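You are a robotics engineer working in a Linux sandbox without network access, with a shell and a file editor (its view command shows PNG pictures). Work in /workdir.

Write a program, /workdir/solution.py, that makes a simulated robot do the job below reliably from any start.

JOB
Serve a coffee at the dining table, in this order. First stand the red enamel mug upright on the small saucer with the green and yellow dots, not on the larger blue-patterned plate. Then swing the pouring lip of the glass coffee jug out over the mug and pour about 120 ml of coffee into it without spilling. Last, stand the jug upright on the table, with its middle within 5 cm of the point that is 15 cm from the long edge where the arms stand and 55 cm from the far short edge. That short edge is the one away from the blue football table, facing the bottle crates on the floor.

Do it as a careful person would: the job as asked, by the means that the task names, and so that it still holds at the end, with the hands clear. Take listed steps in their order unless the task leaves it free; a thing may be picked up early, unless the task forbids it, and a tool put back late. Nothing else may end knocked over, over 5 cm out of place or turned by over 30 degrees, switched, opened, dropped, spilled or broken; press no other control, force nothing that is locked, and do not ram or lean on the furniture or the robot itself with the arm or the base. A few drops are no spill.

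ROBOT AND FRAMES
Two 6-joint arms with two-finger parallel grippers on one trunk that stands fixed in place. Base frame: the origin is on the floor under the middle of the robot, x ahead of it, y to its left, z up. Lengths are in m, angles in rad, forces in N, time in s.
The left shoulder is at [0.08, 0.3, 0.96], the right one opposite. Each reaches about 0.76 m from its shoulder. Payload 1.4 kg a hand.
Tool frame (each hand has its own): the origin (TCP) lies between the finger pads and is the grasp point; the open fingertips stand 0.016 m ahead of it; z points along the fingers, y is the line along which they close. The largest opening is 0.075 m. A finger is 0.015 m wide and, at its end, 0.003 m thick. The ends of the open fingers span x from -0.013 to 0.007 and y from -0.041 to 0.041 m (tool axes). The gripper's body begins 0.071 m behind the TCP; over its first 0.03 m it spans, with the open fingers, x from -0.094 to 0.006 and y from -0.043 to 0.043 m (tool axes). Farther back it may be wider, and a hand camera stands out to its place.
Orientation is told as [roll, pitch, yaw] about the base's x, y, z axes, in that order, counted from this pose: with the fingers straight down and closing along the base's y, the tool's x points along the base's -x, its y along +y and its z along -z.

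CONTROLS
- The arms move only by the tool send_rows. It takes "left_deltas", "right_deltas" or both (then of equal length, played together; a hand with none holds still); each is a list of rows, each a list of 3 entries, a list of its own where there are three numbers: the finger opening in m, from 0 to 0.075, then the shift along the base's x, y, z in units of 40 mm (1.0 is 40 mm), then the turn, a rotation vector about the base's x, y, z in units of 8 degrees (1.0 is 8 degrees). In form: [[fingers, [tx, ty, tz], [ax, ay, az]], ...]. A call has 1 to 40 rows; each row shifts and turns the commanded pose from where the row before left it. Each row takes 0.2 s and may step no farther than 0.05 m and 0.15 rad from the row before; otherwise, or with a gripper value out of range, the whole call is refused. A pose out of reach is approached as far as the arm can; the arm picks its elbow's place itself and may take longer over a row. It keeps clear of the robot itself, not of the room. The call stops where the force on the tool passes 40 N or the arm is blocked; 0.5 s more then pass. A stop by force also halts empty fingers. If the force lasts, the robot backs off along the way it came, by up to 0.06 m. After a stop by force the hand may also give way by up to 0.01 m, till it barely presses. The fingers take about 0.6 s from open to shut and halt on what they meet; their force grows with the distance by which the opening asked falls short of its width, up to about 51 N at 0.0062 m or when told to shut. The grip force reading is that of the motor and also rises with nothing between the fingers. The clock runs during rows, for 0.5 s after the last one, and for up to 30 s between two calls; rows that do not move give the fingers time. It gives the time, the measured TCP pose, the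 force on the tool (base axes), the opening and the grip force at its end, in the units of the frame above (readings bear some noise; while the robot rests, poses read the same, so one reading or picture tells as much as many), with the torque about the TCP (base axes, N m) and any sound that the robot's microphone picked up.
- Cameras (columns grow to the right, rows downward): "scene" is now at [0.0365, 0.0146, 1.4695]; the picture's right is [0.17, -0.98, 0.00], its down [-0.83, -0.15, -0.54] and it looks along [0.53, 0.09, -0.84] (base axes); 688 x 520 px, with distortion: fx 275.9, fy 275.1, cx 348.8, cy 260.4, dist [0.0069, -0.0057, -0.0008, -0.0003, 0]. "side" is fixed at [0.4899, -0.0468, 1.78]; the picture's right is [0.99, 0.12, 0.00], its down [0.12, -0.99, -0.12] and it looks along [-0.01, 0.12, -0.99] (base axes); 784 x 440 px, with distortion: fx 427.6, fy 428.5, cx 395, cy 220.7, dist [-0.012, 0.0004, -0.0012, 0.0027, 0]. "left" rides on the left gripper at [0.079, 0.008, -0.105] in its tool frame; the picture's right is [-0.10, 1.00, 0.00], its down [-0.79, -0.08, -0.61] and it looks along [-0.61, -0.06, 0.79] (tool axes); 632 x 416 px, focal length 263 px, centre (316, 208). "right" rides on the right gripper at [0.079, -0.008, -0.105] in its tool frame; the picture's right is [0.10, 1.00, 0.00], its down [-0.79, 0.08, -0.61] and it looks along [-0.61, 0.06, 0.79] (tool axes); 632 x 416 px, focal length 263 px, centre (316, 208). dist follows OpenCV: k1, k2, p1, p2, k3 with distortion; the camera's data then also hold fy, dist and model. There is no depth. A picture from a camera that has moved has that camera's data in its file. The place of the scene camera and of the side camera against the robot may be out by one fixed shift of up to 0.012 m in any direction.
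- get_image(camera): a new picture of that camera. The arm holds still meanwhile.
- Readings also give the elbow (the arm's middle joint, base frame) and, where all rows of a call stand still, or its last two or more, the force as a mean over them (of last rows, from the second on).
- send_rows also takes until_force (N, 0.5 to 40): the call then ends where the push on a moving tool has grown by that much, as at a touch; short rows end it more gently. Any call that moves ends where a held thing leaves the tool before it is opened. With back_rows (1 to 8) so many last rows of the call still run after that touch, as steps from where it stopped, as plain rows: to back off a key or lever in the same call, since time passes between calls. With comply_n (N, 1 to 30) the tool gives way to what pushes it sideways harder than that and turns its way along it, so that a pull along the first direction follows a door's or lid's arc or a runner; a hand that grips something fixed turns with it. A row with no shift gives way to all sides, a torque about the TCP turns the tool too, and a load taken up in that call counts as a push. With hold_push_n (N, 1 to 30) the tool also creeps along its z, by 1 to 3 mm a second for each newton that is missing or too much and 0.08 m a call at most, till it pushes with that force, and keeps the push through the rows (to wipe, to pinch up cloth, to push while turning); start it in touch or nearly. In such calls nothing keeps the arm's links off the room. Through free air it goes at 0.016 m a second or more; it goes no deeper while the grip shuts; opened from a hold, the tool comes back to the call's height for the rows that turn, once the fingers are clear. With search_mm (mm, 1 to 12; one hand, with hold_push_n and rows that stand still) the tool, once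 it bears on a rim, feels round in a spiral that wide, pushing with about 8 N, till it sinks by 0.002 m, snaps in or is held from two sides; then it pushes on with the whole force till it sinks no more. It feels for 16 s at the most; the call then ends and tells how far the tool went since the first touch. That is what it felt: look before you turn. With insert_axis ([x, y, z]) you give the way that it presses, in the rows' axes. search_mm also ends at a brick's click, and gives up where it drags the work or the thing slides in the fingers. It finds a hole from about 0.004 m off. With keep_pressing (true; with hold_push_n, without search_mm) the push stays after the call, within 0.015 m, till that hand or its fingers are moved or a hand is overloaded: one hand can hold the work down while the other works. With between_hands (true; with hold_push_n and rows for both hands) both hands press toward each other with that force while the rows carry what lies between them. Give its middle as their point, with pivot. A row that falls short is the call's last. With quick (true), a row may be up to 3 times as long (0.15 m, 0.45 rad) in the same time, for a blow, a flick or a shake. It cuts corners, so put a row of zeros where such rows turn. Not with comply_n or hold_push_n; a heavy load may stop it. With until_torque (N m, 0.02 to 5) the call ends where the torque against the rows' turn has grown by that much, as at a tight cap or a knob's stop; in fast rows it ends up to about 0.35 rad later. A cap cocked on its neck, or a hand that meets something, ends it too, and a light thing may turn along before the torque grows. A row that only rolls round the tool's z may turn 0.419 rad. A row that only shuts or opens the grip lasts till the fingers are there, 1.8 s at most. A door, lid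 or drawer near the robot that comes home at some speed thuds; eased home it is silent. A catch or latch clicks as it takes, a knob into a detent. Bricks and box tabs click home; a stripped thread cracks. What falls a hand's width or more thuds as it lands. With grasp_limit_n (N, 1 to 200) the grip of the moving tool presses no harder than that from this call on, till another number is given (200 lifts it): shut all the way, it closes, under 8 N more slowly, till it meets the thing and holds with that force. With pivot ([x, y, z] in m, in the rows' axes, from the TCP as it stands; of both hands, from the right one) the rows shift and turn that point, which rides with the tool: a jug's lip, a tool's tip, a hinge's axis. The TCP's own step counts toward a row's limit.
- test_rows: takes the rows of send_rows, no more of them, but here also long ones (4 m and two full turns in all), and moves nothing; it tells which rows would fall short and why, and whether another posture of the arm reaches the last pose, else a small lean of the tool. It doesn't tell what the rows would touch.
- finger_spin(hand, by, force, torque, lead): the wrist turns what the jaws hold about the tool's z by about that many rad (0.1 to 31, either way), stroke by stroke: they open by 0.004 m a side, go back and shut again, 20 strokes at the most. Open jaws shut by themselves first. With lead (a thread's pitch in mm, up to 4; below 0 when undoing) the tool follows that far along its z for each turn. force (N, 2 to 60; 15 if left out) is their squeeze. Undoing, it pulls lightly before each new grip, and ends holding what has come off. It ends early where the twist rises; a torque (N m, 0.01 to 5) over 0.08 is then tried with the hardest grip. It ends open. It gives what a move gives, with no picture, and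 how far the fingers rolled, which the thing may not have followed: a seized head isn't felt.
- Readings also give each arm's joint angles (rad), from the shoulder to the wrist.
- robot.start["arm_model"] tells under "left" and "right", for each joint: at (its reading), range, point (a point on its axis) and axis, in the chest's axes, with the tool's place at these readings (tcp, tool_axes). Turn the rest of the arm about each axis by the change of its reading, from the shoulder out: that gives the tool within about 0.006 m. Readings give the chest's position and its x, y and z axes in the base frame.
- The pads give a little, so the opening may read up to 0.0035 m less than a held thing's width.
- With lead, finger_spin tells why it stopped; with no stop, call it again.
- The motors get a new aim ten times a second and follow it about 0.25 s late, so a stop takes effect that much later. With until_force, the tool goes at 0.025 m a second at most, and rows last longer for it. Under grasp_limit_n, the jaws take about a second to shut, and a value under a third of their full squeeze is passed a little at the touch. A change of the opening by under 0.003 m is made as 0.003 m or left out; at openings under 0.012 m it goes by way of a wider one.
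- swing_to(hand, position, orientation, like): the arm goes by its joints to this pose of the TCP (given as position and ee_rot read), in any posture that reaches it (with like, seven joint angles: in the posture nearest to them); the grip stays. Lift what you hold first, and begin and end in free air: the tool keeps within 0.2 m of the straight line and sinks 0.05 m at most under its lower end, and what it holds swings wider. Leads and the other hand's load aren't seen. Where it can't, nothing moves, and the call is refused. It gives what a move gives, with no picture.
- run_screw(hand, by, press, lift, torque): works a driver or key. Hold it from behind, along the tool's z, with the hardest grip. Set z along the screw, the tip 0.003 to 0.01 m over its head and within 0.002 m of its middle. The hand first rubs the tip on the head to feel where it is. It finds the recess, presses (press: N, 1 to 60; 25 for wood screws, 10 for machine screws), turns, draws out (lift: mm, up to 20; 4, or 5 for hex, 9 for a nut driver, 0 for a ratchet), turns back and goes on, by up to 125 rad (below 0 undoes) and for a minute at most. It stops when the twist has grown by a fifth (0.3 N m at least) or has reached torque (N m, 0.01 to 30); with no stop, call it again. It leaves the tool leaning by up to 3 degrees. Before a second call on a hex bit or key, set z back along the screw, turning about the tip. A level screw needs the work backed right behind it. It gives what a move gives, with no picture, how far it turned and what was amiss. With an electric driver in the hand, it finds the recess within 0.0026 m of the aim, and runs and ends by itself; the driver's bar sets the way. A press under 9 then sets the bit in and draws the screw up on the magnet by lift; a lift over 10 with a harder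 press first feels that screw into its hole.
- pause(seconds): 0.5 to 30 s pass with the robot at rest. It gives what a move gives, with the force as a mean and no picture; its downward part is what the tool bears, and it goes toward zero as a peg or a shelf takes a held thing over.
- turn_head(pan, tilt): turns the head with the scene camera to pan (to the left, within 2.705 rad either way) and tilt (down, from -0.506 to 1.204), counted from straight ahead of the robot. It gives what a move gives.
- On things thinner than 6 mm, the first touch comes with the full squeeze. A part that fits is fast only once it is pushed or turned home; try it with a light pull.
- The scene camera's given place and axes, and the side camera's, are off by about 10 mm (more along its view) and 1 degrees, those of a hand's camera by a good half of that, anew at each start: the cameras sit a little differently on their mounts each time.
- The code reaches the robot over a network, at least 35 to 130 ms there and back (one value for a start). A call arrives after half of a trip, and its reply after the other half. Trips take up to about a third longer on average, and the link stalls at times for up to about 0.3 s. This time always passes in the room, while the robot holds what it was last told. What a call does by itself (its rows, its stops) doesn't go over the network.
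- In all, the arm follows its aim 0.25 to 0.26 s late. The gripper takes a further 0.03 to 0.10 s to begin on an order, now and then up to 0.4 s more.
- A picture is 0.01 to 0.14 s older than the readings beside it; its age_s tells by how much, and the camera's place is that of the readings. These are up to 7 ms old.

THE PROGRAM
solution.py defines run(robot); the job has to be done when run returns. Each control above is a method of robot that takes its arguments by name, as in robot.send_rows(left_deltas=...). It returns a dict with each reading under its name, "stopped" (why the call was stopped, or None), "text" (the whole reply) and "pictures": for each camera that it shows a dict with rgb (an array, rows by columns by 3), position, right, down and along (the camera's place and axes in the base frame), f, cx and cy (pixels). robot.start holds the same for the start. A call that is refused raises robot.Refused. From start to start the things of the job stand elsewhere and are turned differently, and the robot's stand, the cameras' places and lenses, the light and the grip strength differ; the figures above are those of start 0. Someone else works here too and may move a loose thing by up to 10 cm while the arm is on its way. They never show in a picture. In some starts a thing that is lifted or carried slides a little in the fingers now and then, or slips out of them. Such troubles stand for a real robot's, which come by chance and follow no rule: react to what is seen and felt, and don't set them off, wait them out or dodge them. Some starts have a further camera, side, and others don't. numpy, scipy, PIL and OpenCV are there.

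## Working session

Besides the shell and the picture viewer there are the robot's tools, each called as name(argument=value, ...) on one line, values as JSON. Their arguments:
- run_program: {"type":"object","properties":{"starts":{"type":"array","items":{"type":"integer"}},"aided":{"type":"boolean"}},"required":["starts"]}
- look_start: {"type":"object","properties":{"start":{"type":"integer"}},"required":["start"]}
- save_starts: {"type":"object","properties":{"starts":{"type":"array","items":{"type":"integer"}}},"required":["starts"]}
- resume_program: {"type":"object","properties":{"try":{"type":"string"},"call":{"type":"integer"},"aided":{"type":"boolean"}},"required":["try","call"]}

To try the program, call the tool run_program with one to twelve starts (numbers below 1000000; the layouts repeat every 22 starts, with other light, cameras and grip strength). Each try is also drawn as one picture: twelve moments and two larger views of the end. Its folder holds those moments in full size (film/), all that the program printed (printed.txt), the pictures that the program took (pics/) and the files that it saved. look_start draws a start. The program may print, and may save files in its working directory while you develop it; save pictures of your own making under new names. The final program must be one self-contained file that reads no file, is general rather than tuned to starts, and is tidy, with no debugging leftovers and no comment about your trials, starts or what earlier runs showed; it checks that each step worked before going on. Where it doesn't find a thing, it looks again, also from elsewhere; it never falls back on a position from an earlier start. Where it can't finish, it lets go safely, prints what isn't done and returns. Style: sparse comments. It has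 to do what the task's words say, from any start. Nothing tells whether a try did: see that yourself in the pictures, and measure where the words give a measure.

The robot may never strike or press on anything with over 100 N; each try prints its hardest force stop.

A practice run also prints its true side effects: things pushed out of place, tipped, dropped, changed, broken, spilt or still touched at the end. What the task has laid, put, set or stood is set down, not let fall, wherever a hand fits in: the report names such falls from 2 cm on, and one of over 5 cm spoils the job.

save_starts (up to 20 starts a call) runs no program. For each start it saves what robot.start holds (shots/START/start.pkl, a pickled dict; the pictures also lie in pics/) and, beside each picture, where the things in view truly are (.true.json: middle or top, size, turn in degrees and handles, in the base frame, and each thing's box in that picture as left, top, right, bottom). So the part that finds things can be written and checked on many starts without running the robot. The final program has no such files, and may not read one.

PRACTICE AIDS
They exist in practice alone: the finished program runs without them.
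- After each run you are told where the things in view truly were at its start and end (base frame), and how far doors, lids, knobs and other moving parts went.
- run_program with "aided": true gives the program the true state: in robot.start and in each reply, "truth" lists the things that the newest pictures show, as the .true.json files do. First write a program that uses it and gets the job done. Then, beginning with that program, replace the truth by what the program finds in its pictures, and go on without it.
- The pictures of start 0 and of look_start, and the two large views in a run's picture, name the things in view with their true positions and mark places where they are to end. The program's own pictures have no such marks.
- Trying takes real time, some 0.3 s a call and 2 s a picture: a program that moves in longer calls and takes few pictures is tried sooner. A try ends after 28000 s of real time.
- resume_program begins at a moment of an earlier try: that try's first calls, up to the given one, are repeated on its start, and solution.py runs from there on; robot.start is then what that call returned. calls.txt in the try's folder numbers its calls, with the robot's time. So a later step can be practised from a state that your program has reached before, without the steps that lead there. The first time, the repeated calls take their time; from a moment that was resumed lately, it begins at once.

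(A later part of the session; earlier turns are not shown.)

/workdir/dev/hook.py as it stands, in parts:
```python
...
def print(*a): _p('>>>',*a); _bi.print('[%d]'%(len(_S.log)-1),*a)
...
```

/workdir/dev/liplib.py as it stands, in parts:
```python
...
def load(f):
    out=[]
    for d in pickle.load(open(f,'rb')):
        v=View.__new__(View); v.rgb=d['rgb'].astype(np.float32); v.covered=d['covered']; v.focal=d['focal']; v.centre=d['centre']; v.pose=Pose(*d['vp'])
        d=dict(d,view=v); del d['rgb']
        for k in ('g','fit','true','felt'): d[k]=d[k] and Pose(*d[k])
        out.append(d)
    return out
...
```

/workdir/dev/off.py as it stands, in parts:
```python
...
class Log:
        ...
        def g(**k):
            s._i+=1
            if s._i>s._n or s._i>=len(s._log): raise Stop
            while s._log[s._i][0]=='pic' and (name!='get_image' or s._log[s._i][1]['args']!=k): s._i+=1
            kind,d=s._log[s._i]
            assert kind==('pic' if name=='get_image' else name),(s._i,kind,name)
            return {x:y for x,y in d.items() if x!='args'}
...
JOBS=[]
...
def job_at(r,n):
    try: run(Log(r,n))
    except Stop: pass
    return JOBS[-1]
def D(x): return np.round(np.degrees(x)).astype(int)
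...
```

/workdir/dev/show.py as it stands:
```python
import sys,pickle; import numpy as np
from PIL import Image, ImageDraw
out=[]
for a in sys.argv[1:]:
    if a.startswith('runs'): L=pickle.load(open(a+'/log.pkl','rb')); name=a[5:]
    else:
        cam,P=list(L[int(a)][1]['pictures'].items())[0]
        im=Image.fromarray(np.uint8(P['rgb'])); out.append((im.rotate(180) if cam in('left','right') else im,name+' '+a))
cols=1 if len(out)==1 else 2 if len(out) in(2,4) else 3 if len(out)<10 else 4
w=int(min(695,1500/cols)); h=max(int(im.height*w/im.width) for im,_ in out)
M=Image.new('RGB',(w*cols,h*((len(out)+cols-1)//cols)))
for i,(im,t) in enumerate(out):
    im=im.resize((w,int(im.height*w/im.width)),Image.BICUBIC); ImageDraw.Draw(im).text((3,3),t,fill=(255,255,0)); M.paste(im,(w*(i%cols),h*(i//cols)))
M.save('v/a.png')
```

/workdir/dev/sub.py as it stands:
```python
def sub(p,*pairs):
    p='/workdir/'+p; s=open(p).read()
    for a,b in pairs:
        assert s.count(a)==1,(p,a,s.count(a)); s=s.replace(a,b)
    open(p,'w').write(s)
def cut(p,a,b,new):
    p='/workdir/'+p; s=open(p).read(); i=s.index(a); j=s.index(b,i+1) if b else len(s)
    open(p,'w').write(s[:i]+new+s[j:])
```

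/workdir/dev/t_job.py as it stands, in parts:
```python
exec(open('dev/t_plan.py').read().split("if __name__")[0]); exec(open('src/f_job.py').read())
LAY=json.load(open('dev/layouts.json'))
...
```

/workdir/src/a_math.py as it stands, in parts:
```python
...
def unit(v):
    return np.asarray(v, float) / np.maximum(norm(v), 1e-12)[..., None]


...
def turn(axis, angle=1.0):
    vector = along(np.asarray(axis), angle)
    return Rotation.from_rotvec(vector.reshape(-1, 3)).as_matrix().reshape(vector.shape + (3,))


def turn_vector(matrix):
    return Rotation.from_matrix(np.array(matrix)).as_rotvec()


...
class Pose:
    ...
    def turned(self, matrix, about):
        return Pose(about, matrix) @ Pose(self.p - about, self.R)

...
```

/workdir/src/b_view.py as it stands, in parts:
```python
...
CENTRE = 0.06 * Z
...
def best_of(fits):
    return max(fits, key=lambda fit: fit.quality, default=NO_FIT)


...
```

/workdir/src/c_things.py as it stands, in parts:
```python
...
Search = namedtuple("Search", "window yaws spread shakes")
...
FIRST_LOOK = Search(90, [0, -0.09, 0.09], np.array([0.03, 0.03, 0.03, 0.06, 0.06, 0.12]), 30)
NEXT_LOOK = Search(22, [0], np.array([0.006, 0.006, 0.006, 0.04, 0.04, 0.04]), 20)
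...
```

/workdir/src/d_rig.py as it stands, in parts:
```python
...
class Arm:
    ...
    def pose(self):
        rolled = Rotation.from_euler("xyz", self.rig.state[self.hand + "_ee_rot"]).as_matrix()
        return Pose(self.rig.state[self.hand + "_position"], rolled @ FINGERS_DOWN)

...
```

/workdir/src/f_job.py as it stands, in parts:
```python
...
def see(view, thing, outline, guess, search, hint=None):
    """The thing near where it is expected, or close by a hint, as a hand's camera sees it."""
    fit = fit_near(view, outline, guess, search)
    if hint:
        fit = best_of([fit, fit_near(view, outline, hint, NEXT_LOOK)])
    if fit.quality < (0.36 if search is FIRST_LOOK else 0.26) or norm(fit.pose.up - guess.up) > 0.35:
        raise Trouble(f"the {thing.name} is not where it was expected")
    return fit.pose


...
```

```bash
cd /workdir && sed -n '12,50p' runs/075_start156/trace.txt | cut -c1-200
```

```text
[27 36s] carried left w 0.007 err [ 3  0 11] [-1. -1. -0.] gap 7 F [-11.1, 9.3, -1.4]
[29 41s]   see mug q0.61 [23 -7  2] y0 t11.8
[29 41s]   see saucer q0.70 [ -3 -20  16] y0 t3.1 [ 6  7 46]
[31 44s]   see mug q0.68 [-4  1 -1] y0 t3.2
[31 44s]   see saucer q0.77 [0 0 0] y0 t3.4 [ 2 -1  9]
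[38 61s] survey mug(0.594 -0.088 0.768 y-180 t0) saucer(0.589 -0.078 0.760 y180 t0) jug(0.704 -0.265 0.760 y0 t0) goal [ 0.593 -0.307] depth 47.8
[38 61s] plan right cost 6.4 az 54 dip 7
[38 61s] shift jug right cost 1.9 dip 41 head -1 -> (0.643 -0.384 0.760 y10 t0) True
[40 69s]   see jug q0.52 [-3 -5 20] y0 t4.0
[43 73s]   see jug q0.46 [-7 -2  0] y2 t4.4
[46 76s]   see jug q0.59 [ 4 -1 -2] y-2 t4.9
[50 79s]   see jug q0.65 [ 0  3 -2] y-1 t5.1
[52 81s]   see jug q0.60 [-1 -4  1] y3 t6.0
[52 81s] took jug right w 0.0066 off [3 4 3] [ 0.  1. -2.] offset [-6 -9 17]
[55 91s] carried right w 0.0388 err [ 1 -1 -5] [ 0.  0. -0.] gap 6 F [5.3, -1.8, -0.6]
[57 95s] survey mug(0.595 -0.088 0.768 y-180 t0) saucer(0.589 -0.079 0.760 y-180 t0) jug(0.639 -0.383 0.760 y13 t0) goal [ 0.593 -0.307] depth 48.8
[57 95s] plan right cost 6.1 az 54 dip 7
[59 103s]   see FAIL jug q0.23
[59 103s] >>> the jug is not where it was expected
[62 111s] survey mug(0.595 -0.088 0.768 y-180 t0) saucer(0.588 -0.079 0.760 y180 t0) jug(0.640 -0.383 0.760 y13 t0) goal [ 0.593 -0.307] depth 48.6
[62 111s] plan right cost 6.2 az 54 dip 7
[64 120s]   see FAIL jug q0.27
[64 120s] >>> the jug is not where it was expected
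[67 128s] survey mug(0.595 -0.088 0.768 y-180 t0) saucer(0.588 -0.078 0.760 y180 t0) jug(0.640 -0.383 0.760 y13 t0) goal [ 0.593 -0.307] depth 48.4
[67 128s] plan right cost 6.4 az 51 dip 7
[67 128s] shift jug right cost 1.8 dip 41 head -26 -> (0.701 -0.304 0.760 y50 t0) True
[69 136s]   see jug q0.59 [ 0 -3 15] y-1 t5.7
[73 140s]   see jug q0.62 [-4 -3  1] y-1 t5.6
[76 143s]   see jug q0.73 [ 1  0 -2] y1 t6.0
[80 147s]   see jug q0.67 [-3 -1 -1] y0 t5.9
[82 149s]   see jug q0.66 [-1  4  0] y0 t6.3
[82 149s] took jug right w 0.0087 off [ 3 -8 -1] [-1.  0. -0.] offset [-7 -3 13]
[85 158s] carried right w 0.0401 err [ 0  0 -8] [ 0.  1. -0.] gap 8 F [5.5, 1.0, -1.3]
[87 162s] survey mug(0.595 -0.088 0.768 y-180 t0) saucer(0.589 -0.079 0.760 y180 t0) jug(0.705 -0.302 0.760 y44 t0) goal [ 0.593 -0.307] depth 48.5
[87 162s] plan right cost 6.4 az 54 dip 7
[89 170s]   see jug q0.47 [-21  -4  26] y0 t6.2
[89 170s] rocked 4
[92 174s]   see jug q0.60 [ 3 -3  2] y1 t6.6
[96 178s]   see jug q0.47 [ 1  0 -2] y4 t6.8
```

```bash
cd /workdir && python3 dev/show.py runs/075_start156 59 64 89 && cat dev/vs.py | head -30
```

```text
# vs.py run call... : replays with the run's own code and draws guess (left) and fit (right) of each see at these calls
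import sys,os; os.environ['OLD']=sys.argv[1]
exec(open('dev/off.py').read())
from PIL import Image, ImageDraw
calls=list(map(int,sys.argv[2:])); ims=[]
def draw(view,outline,pose,centre,label):
    c=view.project(centre); n=int(min(420,0.26*view.focal[0]/norm(centre-view.pose.p))); k=560/n; u0,v0=int(c[0]-n/2),int(c[1]-n/2)
    im=Image.fromarray(np.uint8(np.clip(255*(view.rgb/255)**0.8,0,255))).crop((u0,v0,u0+n,v0+n)).resize((560,560),Image.BICUBIC); d=ImageDraw.Draw(im)
    s=trace(view,outline,pose)
    if len(s.points):
        e,w=find_edges(view,s,2)
        for p,nn,t in zip(s.pixels,s.normals,w):
            q=(p+0.5-[u0,v0])*k; d.ellipse([q[0]-1.5,q[1]-1.5,q[0]+1.5,q[1]+1.5],fill=(0,255,0) if t>0.5 else (255,0,255))
    im=im.rotate(180) if view.rgb.shape[1]==632 else im; ImageDraw.Draw(im).text((3,3),label,fill=(255,255,0)); return im
_f=fit_near
def fit_near(v,o,g,s):
    f=_f(v,o,g,s); i=JOBS[-1].rig.robot._i
    if i in calls: ims.extend([draw(v,o,g,g(CENTRE),'%d guess'%i),draw(v,o,f.pose or g,g(CENTRE),'q%.2f'%f.quality)])
    return f
job_at(sys.argv[1],max(calls))
M=Image.new('RGB',(1120,560*len(ims)//2))
for i,im in enumerate(ims): M.paste(im,(560*(i%2),560*(i//2)))
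M.save('v/a.png')
```

View /workdir/v/a.png

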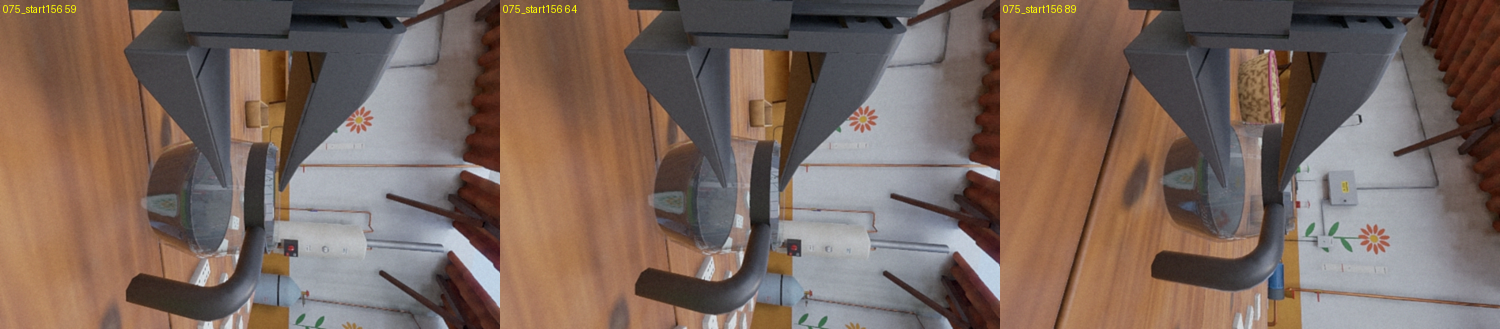

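```bash
cd /workdir && python3 dev/vs.py runs/075_start156 59 64 >/dev/null 2>&1; ls -la v/a.png
```

```text
-rw-r--r-- 1 agent agent 564030 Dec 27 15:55 v/a.png
```

View /workdir/v/a.png

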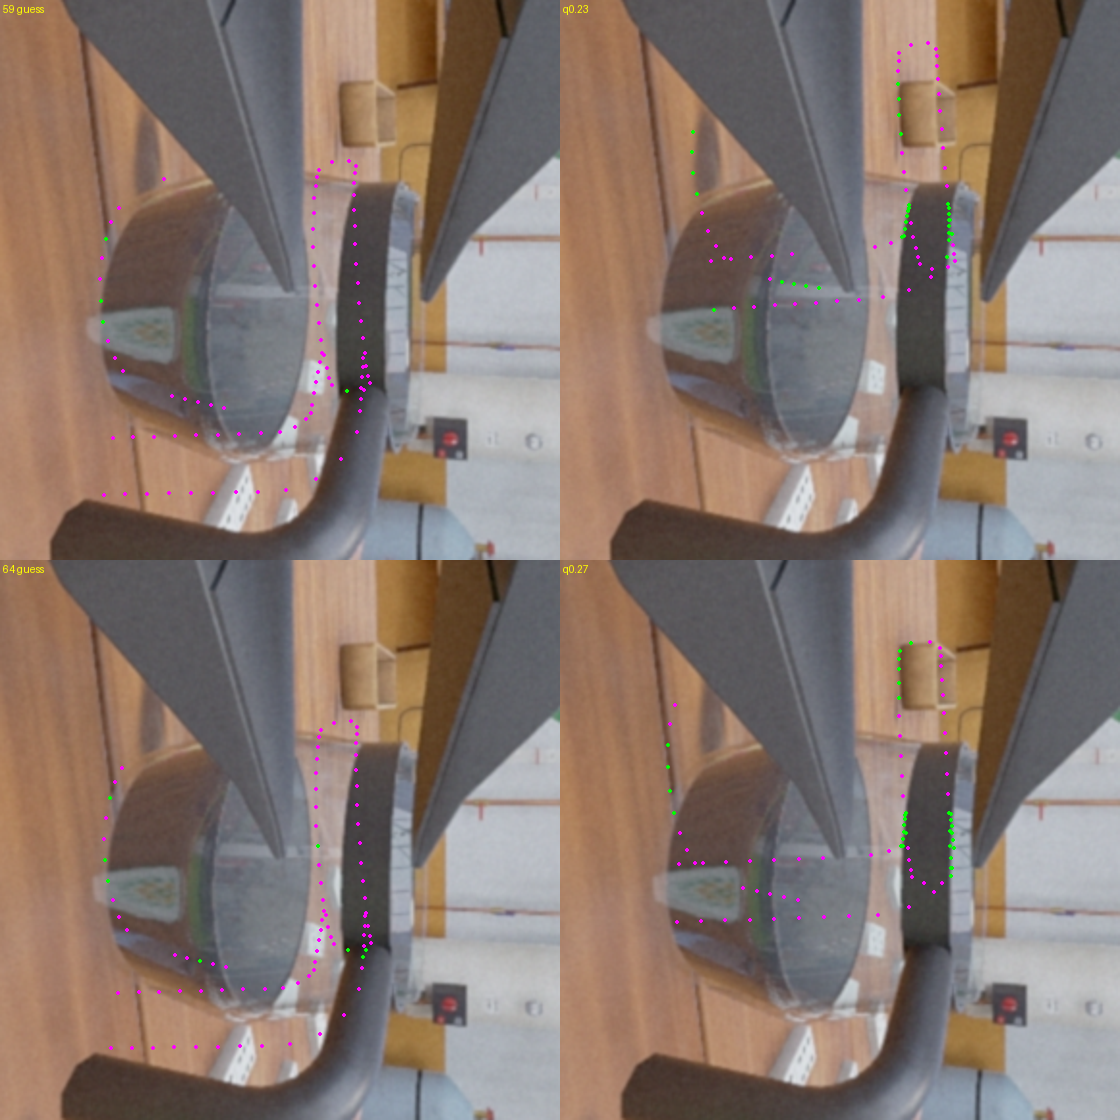

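```bash
cd /workdir && grep -h -B1 -A0 "see FAIL" runs/06[5-9]_*/trace.txt runs/07*_*/trace.txt | grep -c FAIL; grep -H "see FAIL" runs/06[5-9]_*/trace.txt runs/07*_*/trace.txt | sed 's/runs.//; s/.trace.txt//' | tr '\n' ';' | cut -c1-3000; cat > dev/t_first.py <<'E'
import sys,os; os.environ['OLD']=sys.argv[1]
exec(open('dev/off.py').read())
calls=list(map(int,sys.argv[2:]))
_f=fit_near
def fit_near(v,o,g,s):
    f=_f(v,o,g,s); i=JOBS[-1].rig.robot._i
    if i in calls and s is FIRST_LOOK:
        R=[]
        for tw in [0*Z]+[0.1*a*s for a in (X,Y,Z,2*Z) for s in (1,-1)]:
            t0=time.time(); h=_f(v,o,g.turned(turn(tw),g(CENTRE)),s); 
            print(i,tw,'q%.2f'%h.quality,np.round(1e3*(h.pose(CENTRE)-g(CENTRE))),D(turn_vector(h.pose.R@g.R.T)),'sight',unit(g(CENTRE)-v.pose.p),'%.1fs'%(time.time()-t0))
    return f
job_at(sys.argv[1],max(calls))
E
echo; python3 dev/t_first.py runs/075_start156 59 64
```

```text
25
065_start73:[19 22s]   see FAIL mug q0.07;067_start79:[19 23s]   see FAIL mug q0.06;067_start86:[114 199s]   see FAIL jug q0.31;067_start86:[122 218s]   see FAIL jug q0.33;067_start86:[130 236s]   see FAIL jug q0.31;067_start86:[138 253s]   see FAIL jug q0.30;067_start86:[146 271s]   see FAIL jug q0.28;067_start86:[175 323s]   see FAIL jug q0.23;067_start86:[183 341s]   see FAIL jug q0.32;067_start86:[191 359s]   see FAIL jug q0.29;069_start90:[77 140s]   see FAIL jug q0.26;069_start96:[18 24s]   see FAIL mug q0.07;070_start76:[99 204s]   see FAIL jug q0.14;071_start102:[18 23s]   see FAIL mug q0.09;071_start104:[83 134s]   see FAIL jug q0.22;071_start111:[19 22s]   see FAIL mug q0.06;072_start114:[15 19s]   see FAIL mug q0.11;073_start132:[19 24s]   see FAIL mug q0.11;074_start137:[19 24s]   see FAIL mug q0.16;074_start144:[77 123s]   see FAIL jug q0.19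;074_start144:[96 154s]   see FAIL jug q0.22;075_start149:[18 23s]   see FAIL mug q0.09;075_start149:[100 183s]   see FAIL jug q0.16;075_start156:[59 103s]   see FAIL jug q0.23;075_start156:[64 120s]   see FAIL jug q0.27;

59 [0. 0. 0.] q0.23 [17. 49. 13.] [-1  0  1] sight [ 0.932 -0.263 -0.248] 1.0s
59 [0.1 0.  0. ] q0.52 [-25.  -6.  14.] [ 3 -6  0] sight [ 0.932 -0.263 -0.248] 1.0s
59 [-0.1 -0.  -0. ] q0.19 [ 5. 22.  3.] [-7  3 -1] sight [ 0.932 -0.263 -0.248] 1.0s
59 [0.  0.1 0. ] q0.47 [-25.  -6.  14.] [ 3 -6  0] sight [ 0.932 -0.263 -0.248] 1.0s
59 [-0.  -0.1 -0. ] q0.56 [-26.  -6.  15.] [ 3 -6 -1] sight [ 0.932 -0.263 -0.248] 1.0s
59 [0.  0.  0.1] q0.23 [17. 49. 13.] [-1 -1  2] sight [ 0.932 -0.263 -0.248] 0.9s
59 [-0.  -0.  -0.1] q0.51 [-25.  -6.  14.] [ 3 -6 -1] sight [ 0.932 -0.263 -0.248] 1.0s
59 [0.  0.  0.2] q0.24 [-37. -20.   7.] [ 6  0 12] sight [ 0.932 -0.263 -0.248] 0.9s
59 [-0.  -0.  -0.2] q0.48 [-25.  -6.  15.] [ 3 -6 -1] sight [ 0.932 -0.263 -0.248] 1.0s
the jug is not where it was expected
64 [0. 0. 0.] q0.27 [-5. 32. 10.] [ 1  2 -4] sight [ 0.936 -0.257 -0.24 ] 1.0s
64 [0.1 0.  0. ] q0.51 [-26.  -7.  16.] [ 3 -6 -1] sight [ 0.936 -0.257 -0.24 ] 1.0s
64 [-0.1 -0.  -0. ] q0.21 [14. 50. 16.] [-4 -3  4] sight [ 0.936 -0.257 -0.24 ] 1.0s
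64 [0.  0.1 0. ] q0.47 [-27.  -6.  16.] [ 3 -7 -1] sight [ 0.936 -0.257 -0.24 ] 1.0s
64 [-0.  -0.1 -0. ] q0.56 [-27.  -6.  16.] [ 3 -6 -1] sight [ 0.936 -0.257 -0.24 ] 1.0s
64 [0.  0.  0.1] q0.26 [-12.  31.  11.] [2 0 8] sight [ 0.936 -0.257 -0.24 ] 1.0s
64 [-0.  -0.  -0.1] q0.50 [-26.  -7.  16.] [ 3 -6 -1] sight [ 0.936 -0.257 -0.24 ] 1.0s
64 [0.  0.  0.2] q0.23 [-8. 41. 12.] [ 2 -1 11] sight [ 0.936 -0.257 -0.24 ] 1.0s
64 [-0.  -0.  -0.2] q0.47 [-26.  -6.  16.] [ 3 -6 -1] sight [ 0.936 -0.257 -0.24 ] 1.0s
the jug is not where it was expected
```

```bash
cd /workdir && python3 - <<'E'
exec(open('dev/sub.py').read())
sub('src/f_job.py',
('''        fit = best_of([fit, fit_near(view, outline, hint, NEXT_LOOK)])
''','''        fit = best_of([fit, fit_near(view, outline, hint, NEXT_LOOK)])
    for axis in (X, -X, Y, -Y):
        if fit.quality < 0.38:
            fit = best_of([fit, fit_near(view, outline, guess.turned(turn(axis, 0.09), guess(CENTRE)), search)])
'''))
E
cat > dev/t_see.py <<'E'
# replays old runs with their own code, and tries the new fallback at each failed see
import sys,os; os.environ['OLD']=sys.argv[1]
exec(open('dev/off.py').read())
_s=see
def see(v,t,o,g,s,*x):
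    try: return _s(v,t,o,g,s,*x)
    except Trouble:
        fit=f0=fit_near(v,o,g,s)
        for axis in (X,-X,Y,-Y):
            if fit.quality<0.38: fit=best_of([fit,fit_near(v,o,g.turned(turn(axis,0.09),g(CENTRE)),s)])
        print(sys.argv[1],JOBS[-1].rig.robot._i,t.name,'window',s.window,'q %.2f -> %.2f'%(f0.quality,fit.quality),fit.pose and np.round(1e3*(fit.pose(CENTRE)-g(CENTRE))),flush=True)
        raise
job_at(sys.argv[1],int(sys.argv[2]))
E
(for a in "075_start156 65" "075_start149 19" "074_start137 20" "073_start132 20" "072_start114 16" "071_start104 84"; do python3 dev/t_see.py runs/$a 2>&1 | grep runs/; done) & (for a in "074_start144 97" "067_start86 131" "071_start102 19" "071_start111 20"; do python3 dev/t_see.py runs/$a 2>&1| grep runs/; done); wait
```

```text
runs/075_start156 59 jug window 90 q 0.23 -> 0.52 [-25.  -6.  14.]
runs/075_start156 64 jug window 90 q 0.27 -> 0.51 [-26.  -7.  16.]
runs/074_start144 77 jug window 22 q 0.19 -> 0.20 [-4.  3. -3.]
runs/074_start144 96 jug window 22 q 0.22 -> 0.22 [-3.  4. -1.]
runs/075_start149 18 mug window 22 q 0.09 -> 0.10 [-5.  1.  2.]
runs/074_start137 19 mug window 22 q 0.16 -> 0.16 [  3. -27.   3.]
runs/073_start132 19 mug window 22 q 0.11 -> 0.11 [2. 5. 3.]
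runs/072_start114 15 mug window 90 q 0.11 -> 0.13 [101.  28.  50.]
runs/071_start104 83 jug window 22 q 0.22 -> 0.23 [ 0.  4. -0.]
runs/067_start86 114 jug window 90 q 0.31 -> 0.36 [11. 16. 10.]
runs/067_start86 122 jug window 90 q 0.33 -> 0.37 [ 9. 16.  6.]
runs/067_start86 130 jug window 90 q 0.31 -> 0.36 [ 7. 16.  4.]
runs/071_start102 18 mug window 22 q 0.09 -> 0.09 [-0. -1. -3.]
runs/071_start111 19 mug window 22 q 0.06 -> 0.07 [ 3. -2. -1.]
```

```bash
cd /workdir && cat > dev/t_see2.py <<'E'
import sys,os; os.environ['OLD']=sys.argv[1]
exec(open('dev/off.py').read())
_s=see
JG=Search(22, [0, -0.12, 0.12], np.array([0.006, 0.006, 0.006, 0.04, 0.04, 0.1]), 20)
def see(v,t,o,g,s,*x):
    try: return _s(v,t,o,g,s,*x)
    except Trouble:
        fit=fit_near(v,o,g,JG)
        print(sys.argv[1],JOBS[-1].rig.robot._i,t.name,'q %.2f'%fit.quality,np.round(1e3*(fit.pose(CENTRE)-g(CENTRE))),D(turn_vector(fit.pose.R@g.R.T)),flush=True)
        raise
job_at(sys.argv[1],int(sys.argv[2]))
E
python3 dev/t_see2.py runs/074_start144 97 | grep runs/ & python3 dev/t_see2.py runs/071_start104 84 | grep runs/; wait; ./mk dev/hook.py
```

```text
runs/071_start104 83 jug q 0.24 [ 3.  4. -0.] [-1  0 -6]
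runs/074_start144 77 jug q 0.28 [-5. -1.  0.] [ 0  0 -8]
runs/074_start144 96 jug q 0.25 [-3. -3.  1.] [-1 -1 -9]
```

run_program(starts=[157,158,159,160,161,162,163,164,165,166,167,168], aided=true)

```text
start 157: the program ran to its end; ended at 203 s after 97 calls; force stops 0; side effects: none; picture: runs/076_start157/film.png
truly, at the start (base frame, m): enamel mug middle [0.653, 0.267, 0.799], turned 140.0 degrees; painted saucer middle [0.543, -0.04, 0.772], turned 166.0 degrees; coffee jug middle [0.5, -0.261, 0.812], turned -151.0 degrees; dining table top [0.85, -0.15, 0.76], turned 0.0 degrees; four-six domino middle [0.573, -0.525, 0.765], turned 146.0 degrees; blue-rimmed glass middle [0.675, 0.47, 0.818], turned 10.0 degrees; six-six domino middle [0.652, -0.514, 0.765], turned -169.0 degrees; blank-one domino middle [0.578, -0.606, 0.765], turned -111.0 degrees; one-three domino middle [0.66, -0.598, 0.765], turned 95.0 degrees; blank-two domino middle [0.735, -0.518, 0.765], turned 143.0 degrees; one-two domino middle [0.586, -0.686, 0.765], turned 72.0 degrees
truly, at the end (base frame, m): enamel mug middle [0.519, -0.047, 0.807], turned 175.0 degrees; painted saucer middle [0.543, -0.04, 0.772], turned 167.0 degrees; coffee jug middle [0.577, -0.332, 0.812], turned 9.0 degrees; dining table top [0.85, -0.15, 0.76], turned 0.0 degrees; four-six domino middle [0.573, -0.525, 0.765], turned 146.0 degrees; blank-one domino middle [0.578, -0.606, 0.765], turned -111.0 degrees
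[97] END cpu 38 ml [0, 64] 119

start 158: the program ran to its end; ended at 198 s after 97 calls; force stops 0; side effects: none; picture: runs/076_start158/film.png
truly, at the start (base frame, m): enamel mug middle [0.631, 0.414, 0.799], turned -62.0 degrees; painted saucer middle [0.533, 0.186, 0.772], turned -159.0 degrees; coffee jug middle [0.682, -0.104, 0.812], turned 77.0 degrees; four-six domino middle [0.573, -0.375, 0.765], turned 146.0 degrees; blank-one domino middle [0.578, -0.456, 0.765], turned -111.0 degrees; six-six domino middle [0.652, -0.364, 0.765], turned -169.0 degrees; one-three domino middle [0.66, -0.448, 0.765], turned 95.0 degrees; one-two domino middle [0.586, -0.536, 0.765], turned 72.0 degrees; blank-two domino middle [0.735, -0.368, 0.765], turned 143.0 degrees; two-five domino middle [0.663, -0.533, 0.765], turned 116.0 degrees; two-six domino middle [0.575, -0.618, 0.765], turned 58.0 degrees; three-four domino middle [0.736, -0.45, 0.765], turned 100.0 degrees; blue-rimmed glass middle [0.675, 0.62, 0.818], turned 10.0 degrees; blank-three domino middle [0.735, -0.527, 0.765], turned 155.0 degrees; three-three domino middle [0.814, -0.367, 0.765], turned 149.0 degrees; two-two domino middle [0.666, -0.627, 0.765], turned -17.0 degrees
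truly, at the end (base frame, m): enamel mug middle [0.543, 0.177, 0.807], turned -4.0 degrees; painted saucer middle [0.533, 0.186, 0.772], turned -159.0 degrees; coffee jug middle [0.577, -0.148, 0.812], turned -149.0 degrees; blank-one domino middle [0.578, -0.456, 0.765], turned -111.0 degrees; four-six domino middle [0.573, -0.375, 0.765], turned 146.0 degrees; one-two domino middle [0.586, -0.536, 0.765], turned 72.0 degrees; two-six domino middle [0.575, -0.618, 0.765], turned 58.0 degrees
[97] END cpu 38 ml [0, 75] 118

start 159: the program ran to its end; ended at 239 s after 117 calls; force stops 0; side effects: none; picture: runs/076_start159/film.png
truly, at the start (base frame, m): enamel mug middle [0.539, 0.303, 0.799], turned -49.0 degrees; painted saucer middle [0.556, 0.112, 0.772], turned -117.0 degrees; coffee jug middle [0.627, -0.161, 0.812], turned 55.0 degrees; dining table top [0.9, -0.05, 0.76], turned 0.0 degrees; blank-one domino middle [0.628, -0.506, 0.765], turned -111.0 degrees; six-six domino middle [0.702, -0.414, 0.765], turned -169.0 degrees; green chilli sauce bottle middle [0.777, 0.28, 0.837], turned -90.0 degrees; one-two domino middle [0.636, -0.586, 0.765], turned 72.0 degrees; blank-two domino middle [0.785, -0.418, 0.765], turned 143.0 degrees; blue-rimmed glass middle [0.725, 0.57, 0.818], turned 10.0 degrees; two-five domino middle [0.713, -0.583, 0.765], turned 116.0 degrees; two-six domino middle [0.625, -0.668, 0.765], turned 58.0 degrees
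truly, at the end (base frame, m): enamel mug middle [0.568, 0.105, 0.807], turned -7.0 degrees; painted saucer middle [0.556, 0.112, 0.772], turned -117.0 degrees; coffee jug middle [0.613, -0.2, 0.812], turned -149.0 degrees; dining table top [0.9, -0.05, 0.76], turned 0.0 degrees
[117] END cpu 45 ml [0, 86] 123

start 160: the program ran to its end; ended at 492 s after 178 calls; force stops 0; side effects: spilled 145 ml or g; something was spilt; picture: runs/076_start160/film.png
truly, at the start (base frame, m): enamel mug middle [0.62, 0.31, 0.799], turned 22.0 degrees; painted saucer middle [0.525, 0.087, 0.772], turned 150.0 degrees; coffee jug middle [0.556, -0.18, 0.812], turned 146.0 degrees; dining table top [0.85, -0.1, 0.76], turned 0.0 degrees; four-six domino middle [0.573, -0.475, 0.765], turned 146.0 degrees; six-six domino middle [0.652, -0.464, 0.765], turned -169.0 degrees; blank-one domino middle [0.578, -0.556, 0.765], turned -111.0 degrees; blue-rimmed glass middle [0.675, 0.52, 0.818], turned 10.0 degrees; one-three domino middle [0.66, -0.548, 0.765], turned 95.0 degrees; blank-two domino middle [0.735, -0.468, 0.765], turned 143.0 degrees; one-two domino middle [0.586, -0.636, 0.765], turned 72.0 degrees; three-four domino middle [0.736, -0.55, 0.765], turned 100.0 degrees; two-five domino middle [0.663, -0.633, 0.765], turned 116.0 degrees
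truly, at the end (base frame, m): enamel mug middle [0.531, 0.074, 0.807], turned -23.0 degrees; painted saucer middle [0.525, 0.087, 0.772], turned 150.0 degrees; coffee jug middle [0.541, -0.512, 0.817], turned -6.0 degrees; dining table top [0.85, -0.1, 0.76], turned 0.0 degrees; four-six domino middle [0.571, -0.476, 0.765], turned 127.0 degrees; blank-one domino middle [0.578, -0.556, 0.765], turned -111.0 degrees
[18] the mug is not where it was expected
[88] the jug is not where it was expected
[98] the mug is not to be seen on the table
[108] the mug is not to be seen on the table
[118] the mug is not to be seen on the table
[128] the mug is not to be seen on the table
[138] the mug is not to be seen on the table
[148] the mug is not to be seen on the table
[158] the mug is not to be seen on the table
[168] the mug is not to be seen on the table
[178] the mug is not to be seen on the table
[178] Not done: the coffee is not poured
[178] Not done: the jug is not in its place
[178] END cpu 263 ml [] 27

start 161: the program ran to its end; ended at 330 s after 163 calls; force stops 0; side effects: none; picture: runs/076_start161/film.png
truly, at the start (base frame, m): enamel mug middle [0.528, 0.284, 0.799], turned -92.0 degrees; painted saucer middle [0.553, 0.043, 0.772], turned -14.0 degrees; coffee jug middle [0.616, -0.261, 0.812], turned -128.0 degrees; dining table top [0.9, -0.15, 0.76], turned 0.0 degrees; four-six domino middle [0.623, -0.525, 0.765], turned 146.0 degrees; blue-rimmed glass middle [0.725, 0.47, 0.818], turned 10.0 degrees; blank-one domino middle [0.628, -0.606, 0.765], turned -111.0 degrees; green chilli sauce bottle middle [0.781, 0.18, 0.837], turned -90.0 degrees; one-three domino middle [0.71, -0.598, 0.765], turned 95.0 degrees
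truly, at the end (base frame, m): enamel mug middle [0.533, 0.033, 0.807], turned -167.0 degrees; painted saucer middle [0.553, 0.043, 0.772], turned -14.0 degrees; coffee jug middle [0.625, -0.333, 0.812], turned 20.0 degrees; dining table top [0.9, -0.15, 0.76], turned 0.0 degrees
[58] the right arm stopped: stopped in row 12 (right hand): the held thing left the tool; the commanded pose is now the measured one
[104] the load has slipped in the right hand
[163] END cpu 60 ml [0, 74] 121

start 162: the program ran to its end; ended at 190 s after 93 calls; force stops 0; side effects: none; picture: runs/076_start162/film.png
truly, at the start (base frame, m): enamel mug middle [0.587, 0.212, 0.799], turned -11.0 degrees; painted saucer middle [0.563, -0.061, 0.772], turned -148.0 degrees; coffee jug middle [0.612, -0.357, 0.812], turned -116.0 degrees; dining table top [0.9, -0.15, 0.76], turned 0.0 degrees; four-six domino middle [0.623, -0.525, 0.765], turned 146.0 degrees; blue-rimmed glass middle [0.725, 0.47, 0.818], turned 10.0 degrees; six-six domino middle [0.702, -0.514, 0.765], turned -169.0 degrees; blank-one domino middle [0.628, -0.606, 0.765], turned -111.0 degrees; one-three domino middle [0.71, -0.598, 0.765], turned 95.0 degrees
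truly, at the end (base frame, m): enamel mug middle [0.571, -0.072, 0.807], turned -13.0 degrees; painted saucer middle [0.563, -0.061, 0.772], turned -148.0 degrees; coffee jug middle [0.606, -0.337, 0.812], turned 0.0 degrees; dining table top [0.9, -0.15, 0.76], turned 0.0 degrees
[93] END cpu 35 ml [0, 72] 117

start 163: the program ran to its end; ended at 203 s after 98 calls; force stops 0; side effects: none; picture: runs/076_start163/film.png
truly, at the start (base frame, m): enamel mug middle [0.576, 0.41, 0.799], turned 51.0 degrees; painted saucer middle [0.564, 0.112, 0.772], turned 138.0 degrees; coffee jug middle [0.668, -0.151, 0.812], turned 46.0 degrees; dining table top [0.9, 0.05, 0.76], turned 0.0 degrees; four-six domino middle [0.623, -0.325, 0.765], turned 146.0 degrees; blank-one domino middle [0.628, -0.406, 0.765], turned -111.0 degrees; one-two domino middle [0.636, -0.486, 0.765], turned 72.0 degrees; six-six domino middle [0.702, -0.314, 0.765], turned -169.0 degrees; one-three domino middle [0.71, -0.398, 0.765], turned 95.0 degrees; two-six domino middle [0.625, -0.568, 0.765], turned 58.0 degrees; two-five domino middle [0.713, -0.483, 0.765], turned 116.0 degrees; blank-two domino middle [0.785, -0.318, 0.765], turned 143.0 degrees; three-four domino middle [0.786, -0.4, 0.765], turned 100.0 degrees; two-two domino middle [0.716, -0.577, 0.765], turned -17.0 degrees; blank-three domino middle [0.785, -0.477, 0.765], turned 155.0 degrees
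truly, at the end (base frame, m): enamel mug middle [0.575, 0.106, 0.807], turned 6.0 degrees; painted saucer middle [0.564, 0.112, 0.772], turned 138.0 degrees; coffee jug middle [0.62, -0.102, 0.812], turned -151.0 degrees; dining table top [0.9, 0.05, 0.76], turned 0.0 degrees
[98] END cpu 37 ml [0, 63] 125

start 164: the program ran to its end; ended at 199 s after 102 calls; force stops 0; side effects: none; picture: runs/076_start164/film.png
truly, at the start (base frame, m): enamel mug middle [0.643, 0.286, 0.799], turned -29.0 degrees; painted saucer middle [0.544, 0.082, 0.772], turned 98.0 degrees; coffee jug middle [0.593, -0.212, 0.812], turned 74.0 degrees; four-six domino middle [0.623, -0.525, 0.765], turned 146.0 degrees; blue-rimmed glass middle [0.725, 0.47, 0.818], turned 10.0 degrees; six-six domino middle [0.702, -0.514, 0.765], turned -169.0 degrees; blank-one domino middle [0.628, -0.606, 0.765], turned -111.0 degrees
truly, at the end (base frame, m): enamel mug middle [0.557, 0.071, 0.807], turned -8.0 degrees; painted saucer middle [0.544, 0.082, 0.772], turned 98.0 degrees; coffee jug middle [0.637, -0.32, 0.812], turned 25.0 degrees; dining table top [0.9, -0.15, 0.76], turned 0.0 degrees
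[102] END cpu 40 ml [0, 49] 117

start 165: the program ran to its end; ended at 192 s after 98 calls; force stops 0; side effects: none; picture: runs/076_start165/film.png
truly, at the start (base frame, m): enamel mug middle [0.478, 0.275, 0.799], turned -18.0 degrees; painted saucer middle [0.426, 0.092, 0.772], turned -125.0 degrees; coffee jug middle [0.622, -0.169, 0.812], turned 140.0 degrees; dining table top [0.742, 0.177, 0.76], turned 45.0 degrees; green chilli sauce bottle middle [0.558, 0.361, 0.837], turned -45.0 degrees; citronella candle middle [0.424, 0.495, 0.802], turned 45.0 degrees; blue-rimmed glass middle [0.18, 0.491, 0.818], turned 55.0 degrees; palm basket middle [0.721, 0.199, 0.796], turned 45.0 degrees; tostada middle [0.721, 0.198, 0.783], turned -135.0 degrees; tostada middle [0.72, 0.198, 0.779], turned 45.0 degrees; tostada middle [0.721, 0.199, 0.775], turned 81.0 degrees; tostada middle [0.72, 0.199, 0.771], turned -99.0 degrees; painted plate middle [0.622, 0.651, 0.772], turned 120.0 degrees; four-six domino middle [0.812, -0.284, 0.765], turned -169.0 degrees; blue-rimmed glass middle [0.428, 0.739, 0.818], turned -136.0 degrees
truly, at the end (base frame, m): enamel mug middle [0.434, 0.097, 0.807], turned 41.0 degrees; painted saucer middle [0.426, 0.092, 0.772], turned -125.0 degrees; coffee jug middle [0.672, -0.139, 0.812], turned -20.0 degrees; dining table top [0.742, 0.177, 0.76], turned 45.0 degrees; blue-rimmed glass middle [0.18, 0.491, 0.818], turned 55.0 degrees; citronella candle middle [0.424, 0.495, 0.802], turned 45.0 degrees; blue-rimmed glass middle [0.428, 0.739, 0.818], turned -136.0 degrees; green chilli sauce bottle middle [0.558, 0.361, 0.837], turned -45.0 degrees
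[98] END cpu 39 ml [0, 77] 121

start 166: the program ran to its end; ended at 243 s after 123 calls; force stops 0; side effects: none; picture: runs/076_start166/film.png
truly, at the start (base frame, m): enamel mug middle [0.588, 0.334, 0.799], turned -110.0 degrees; painted saucer middle [0.555, 0.06, 0.772], turned -23.0 degrees; coffee jug middle [0.689, -0.202, 0.812], turned -91.0 degrees; dining table top [0.85, -0.15, 0.76], turned 0.0 degrees; four-six domino middle [0.573, -0.525, 0.765], turned 146.0 degrees; six-six domino middle [0.652, -0.514, 0.765], turned -169.0 degrees; blue-rimmed glass middle [0.675, 0.47, 0.818], turned 10.0 degrees; blank-one domino middle [0.578, -0.606, 0.765], turned -111.0 degrees; one-three domino middle [0.66, -0.598, 0.765], turned 95.0 degrees; blank-two domino middle [0.735, -0.518, 0.765], turned 143.0 degrees; one-two domino middle [0.586, -0.686, 0.765], turned 72.0 degrees
truly, at the end (base frame, m): enamel mug middle [0.535, 0.054, 0.807], turned -174.0 degrees; painted saucer middle [0.555, 0.06, 0.772], turned -23.0 degrees; coffee jug middle [0.577, -0.319, 0.812], turned 14.0 degrees; dining table top [0.85, -0.15, 0.76], turned 0.0 degrees; four-six domino middle [0.573, -0.525, 0.765], turned 146.0 degrees; blank-one domino middle [0.578, -0.606, 0.765], turned -111.0 degrees
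[123] END cpu 47 ml [0, 74] 116

start 167: the program ran to its end; ended at 197 s after 100 calls; force stops 0; side effects: none; picture: runs/076_start167/film.png
truly, at the start (base frame, m): enamel mug middle [0.509, 0.337, 0.799], turned 127.0 degrees; painted saucer middle [0.53, -0.01, 0.772], turned -85.0 degrees; coffee jug middle [0.525, -0.331, 0.812], turned 30.0 degrees; dining table top [0.85, -0.2, 0.76], turned 0.0 degrees; four-six domino middle [0.573, -0.575, 0.765], turned 146.0 degrees; blue-rimmed glass middle [0.675, 0.42, 0.818], turned 10.0 degrees; six-six domino middle [0.652, -0.564, 0.765], turned -169.0 degrees; blank-one domino middle [0.578, -0.656, 0.765], turned -111.0 degrees; blank-two domino middle [0.735, -0.568, 0.765], turned 143.0 degrees; one-three domino middle [0.66, -0.648, 0.765], turned 95.0 degrees
truly, at the end (base frame, m): enamel mug middle [0.511, -0.012, 0.807], turned 161.0 degrees; painted saucer middle [0.53, -0.01, 0.772], turned -85.0 degrees; coffee jug middle [0.591, -0.383, 0.812], turned -1.0 degrees; dining table top [0.85, -0.2, 0.76], turned 0.0 degrees; four-six domino middle [0.573, -0.575, 0.765], turned 146.0 degrees
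[100] END cpu 39 ml [0, 87] 117

start 168: the program ran to its end; ended at 207 s after 106 calls; force stops 0; side effects: none; picture: runs/076_start168/film.png
truly, at the start (base frame, m): enamel mug middle [0.662, 0.3, 0.799], turned -28.0 degrees; painted saucer middle [0.54, 0.077, 0.772], turned -91.0 degrees; coffee jug middle [0.672, -0.138, 0.812], turned -86.0 degrees; dining table top [0.9, 0.05, 0.76], turned 0.0 degrees; four-six domino middle [0.623, -0.325, 0.765], turned 146.0 degrees; blank-one domino middle [0.628, -0.406, 0.765], turned -111.0 degrees; one-two domino middle [0.636, -0.486, 0.765], turned 72.0 degrees; six-six domino middle [0.702, -0.314, 0.765], turned -169.0 degrees; one-three domino middle [0.71, -0.398, 0.765], turned 95.0 degrees; two-six domino middle [0.625, -0.568, 0.765], turned 58.0 degrees; two-five domino middle [0.713, -0.483, 0.765], turned 116.0 degrees; blank-two domino middle [0.785, -0.318, 0.765], turned 143.0 degrees; three-four domino middle [0.786, -0.4, 0.765], turned 100.0 degrees; two-two domino middle [0.716, -0.577, 0.765], turned -17.0 degrees; blank-three domino middle [0.785, -0.477, 0.765], turned 155.0 degrees
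truly, at the end (base frame, m): enamel mug middle [0.559, 0.07, 0.807], turned -9.0 degrees; painted saucer middle [0.54, 0.077, 0.772], turned -91.0 degrees; coffee jug middle [0.598, -0.142, 0.812], turned -62.0 degrees; dining table top [0.9, 0.05, 0.76], turned 0.0 degrees
[27] the left arm stopped: stopped in row 25 (left hand): the held thing left the tool; the commanded pose is now the measured one
[106] END cpu 39 ml [0, 90] 114
```

```bash
cd /workdir && sed -n '/^\[4[0-9] .*survey/,/^\[108 /p' runs/076_start160/trace.txt | cut -c1-200; python3 - <<'E'
import pickle,numpy as np
L=pickle.load(open('runs/076_start160/log.pkl','rb'))
for i in range(76,92):
    k,d=L[i]
    j=[t for t in d.get('truth',[]) or [] if t['name']=='coffee jug']
    print(i,k,d.get('time'),[(a,len(v) if isinstance(v,list) else v) for a,v in d.get('args',{}).items()],d.get('right_width'),d.get('right_position'),[(t['centre'],t['yaw'],t['tilt']) for t in j],{x:d[x] for x in d if 'sound' in x})
E
```

```text
[47 84s] survey mug(0.517 0.086 0.768 y-24 t0) saucer(0.520 0.093 0.760 y-24 t0) jug(0.530 -0.198 0.760 y-126 t0) goal [ 0.569 -0.261] depth 43.9
[47 84s] plan right cost 2.9 az 69 dip 7
[47 84s] shift jug right cost 4.2 dip 48 head 69 -> (0.562 -0.079 0.760 y120 t0) True
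[49 94s]   see jug q0.70 [ 9 -8 -3] y2 t1.1
[53 99s]   see jug q0.70 [1 1 1] y0 t1.0
[56 102s]   see jug q0.61 [0 1 0] y0 t1.0
[60 106s]   see jug q0.56 [0 0 0] y-1 t1.3
[62 108s]   see jug q0.64 [ 0 -5  1] y3 t0.8
[62 108s] took jug right w 0.0079 off [-3 -3 -4] [ 0. -1. -3.] offset [ 10 -11  -2]
[65 122s] carried right w 0.04 err [-1 -1 -9] [-0.  2.  0.] gap 9 F [0.4, 0.3, -1.0]
[67 126s] survey mug(0.517 0.086 0.768 y-24 t0) saucer(0.520 0.093 0.760 y-24 t0) jug(0.559 -0.090 0.760 y129 t0) goal [ 0.569 -0.261] depth 42.8
[67 126s] plan right cost 2.5 az 66 dip 7
[69 136s]   see jug q0.60 [12 -2 -5] y-1 t1.2
[69 136s] rocked -2
[73 141s]   see jug q0.54 [-1  0  1] y1 t1.4
[75 143s]   see jug q0.57 [0 0 2] y0 t2.7
[77 145s]   see jug q0.54 [ 2  1 -1] y0 t0.8
[79 148s]   see jug q0.46 [ 1 -1  1] y2 t2.3
[79 148s] took jug right w 0.0151 off [1 3 0] [-1. -2. -1.] offset [13 -2 -2]
[80 154s] carried right w 0.0166 err [ 2 -1 28] [ 6. -4. -0.] gap 36 F [-3.1, -3.7, -4.0]
[83 161s]   see mug q0.51 [ -7 -28  -7] y0 t4.5
[83 161s]   ml 26.8
[83 161s]   see saucer q0.38 [11  3 -1] y0 t2.0 [-18 -32  -6]
[83 161s]   see FAIL jug q0.20
[88 186s] carried right w 0.0475 err [ 5 15 39] [ -1. -11.   3.] gap 42 F [3.4, 4.9, 2.9]
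[88 186s] >>> the jug is not where it was expected
[98 220s] >>> the mug is not to be seen on the table
[108 253s] >>> the mug is not to be seen on the table
76 send_rows 145.4 [('right_deltas', 3)] 0.0299 [0.6359, -0.1384, 0.8463] [([0.585, -0.115, 0.812], 39.0, 0)] {}
77 pic None [('camera', 'right')] None None [([0.585, -0.115, 0.812], 39.0, 0)] {}
78 send_rows 147.6 [('right_deltas', 4)] 0.0151 [0.6363, -0.1373, 0.8469] [([0.587, -0.115, 0.812], 40.0, 0)] {}
79 pic None [('camera', 'right')] None None [([0.587, -0.115, 0.813], 40.0, 0)] {}
80 send_rows 154.5 [('right_deltas', 27)] 0.0166 [0.499, -0.0422, 1.0209] [([0.491, -0.016, 0.952], -37.0, 66)] {}
81 send_rows 157.9 [('left_deltas', 13)] 0.0166 [0.4991, -0.042, 1.021] [([0.491, -0.016, 0.952], -37.0, 66)] {}
82 send_rows 161.2 [('right_deltas', 13)] 0.0162 [0.5026, -0.0381, 1.0317] [([0.478, -0.049, 0.96], -38.0, 98)] {}
83 pic None [('camera', 'left')] None None [([0.478, -0.049, 0.96], -38.0, 98)] {}
84 send_rows 172.6 [('right_deltas', 15)] 0.0162 [0.4988, -0.0385, 1.0397] [([0.493, -0.008, 0.972], -37.0, 63)] {}
85 send_rows 176.0 [('left_deltas', 13)] 0.0162 [0.499, -0.0388, 1.0394] [([0.493, -0.008, 0.972], -37.0, 63)] {}
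86 send_rows 182.4 [('right_deltas', 29)] 0.0162 [0.6416, -0.1269, 0.9139] [([0.64, -0.141, 0.844], 31.0, 92)] {}
87 send_rows 184.1 [('right_deltas', 4)] 0.0475 [0.6429, -0.1299, 0.9067] [([0.635, -0.142, 0.843], 32.0, 93)] {}
88 send_rows 186.3 [('right_deltas', 8)] 0.0475 [0.5925, -0.1929, 0.8951] [([0.597, -0.189, 0.837], 31.0, 84)] {}
89 send_rows 192.7 [('right_deltas', 28)] 0.0749 [0.2121, -0.4709, 0.969] [([0.541, -0.512, 0.817], -5.0, 10)] {}
90 pic None [('camera', 'scene')] None None [([0.541, -0.512, 0.817], -5.0, 10)] {}
91 turn_head 198.9 [('pan', 0.35), ('tilt', 0.85)] 0.0749 [0.2119, -0.4707, 0.9689] [([0.541, -0.512, 0.817], -6.0, 10)] {}
```

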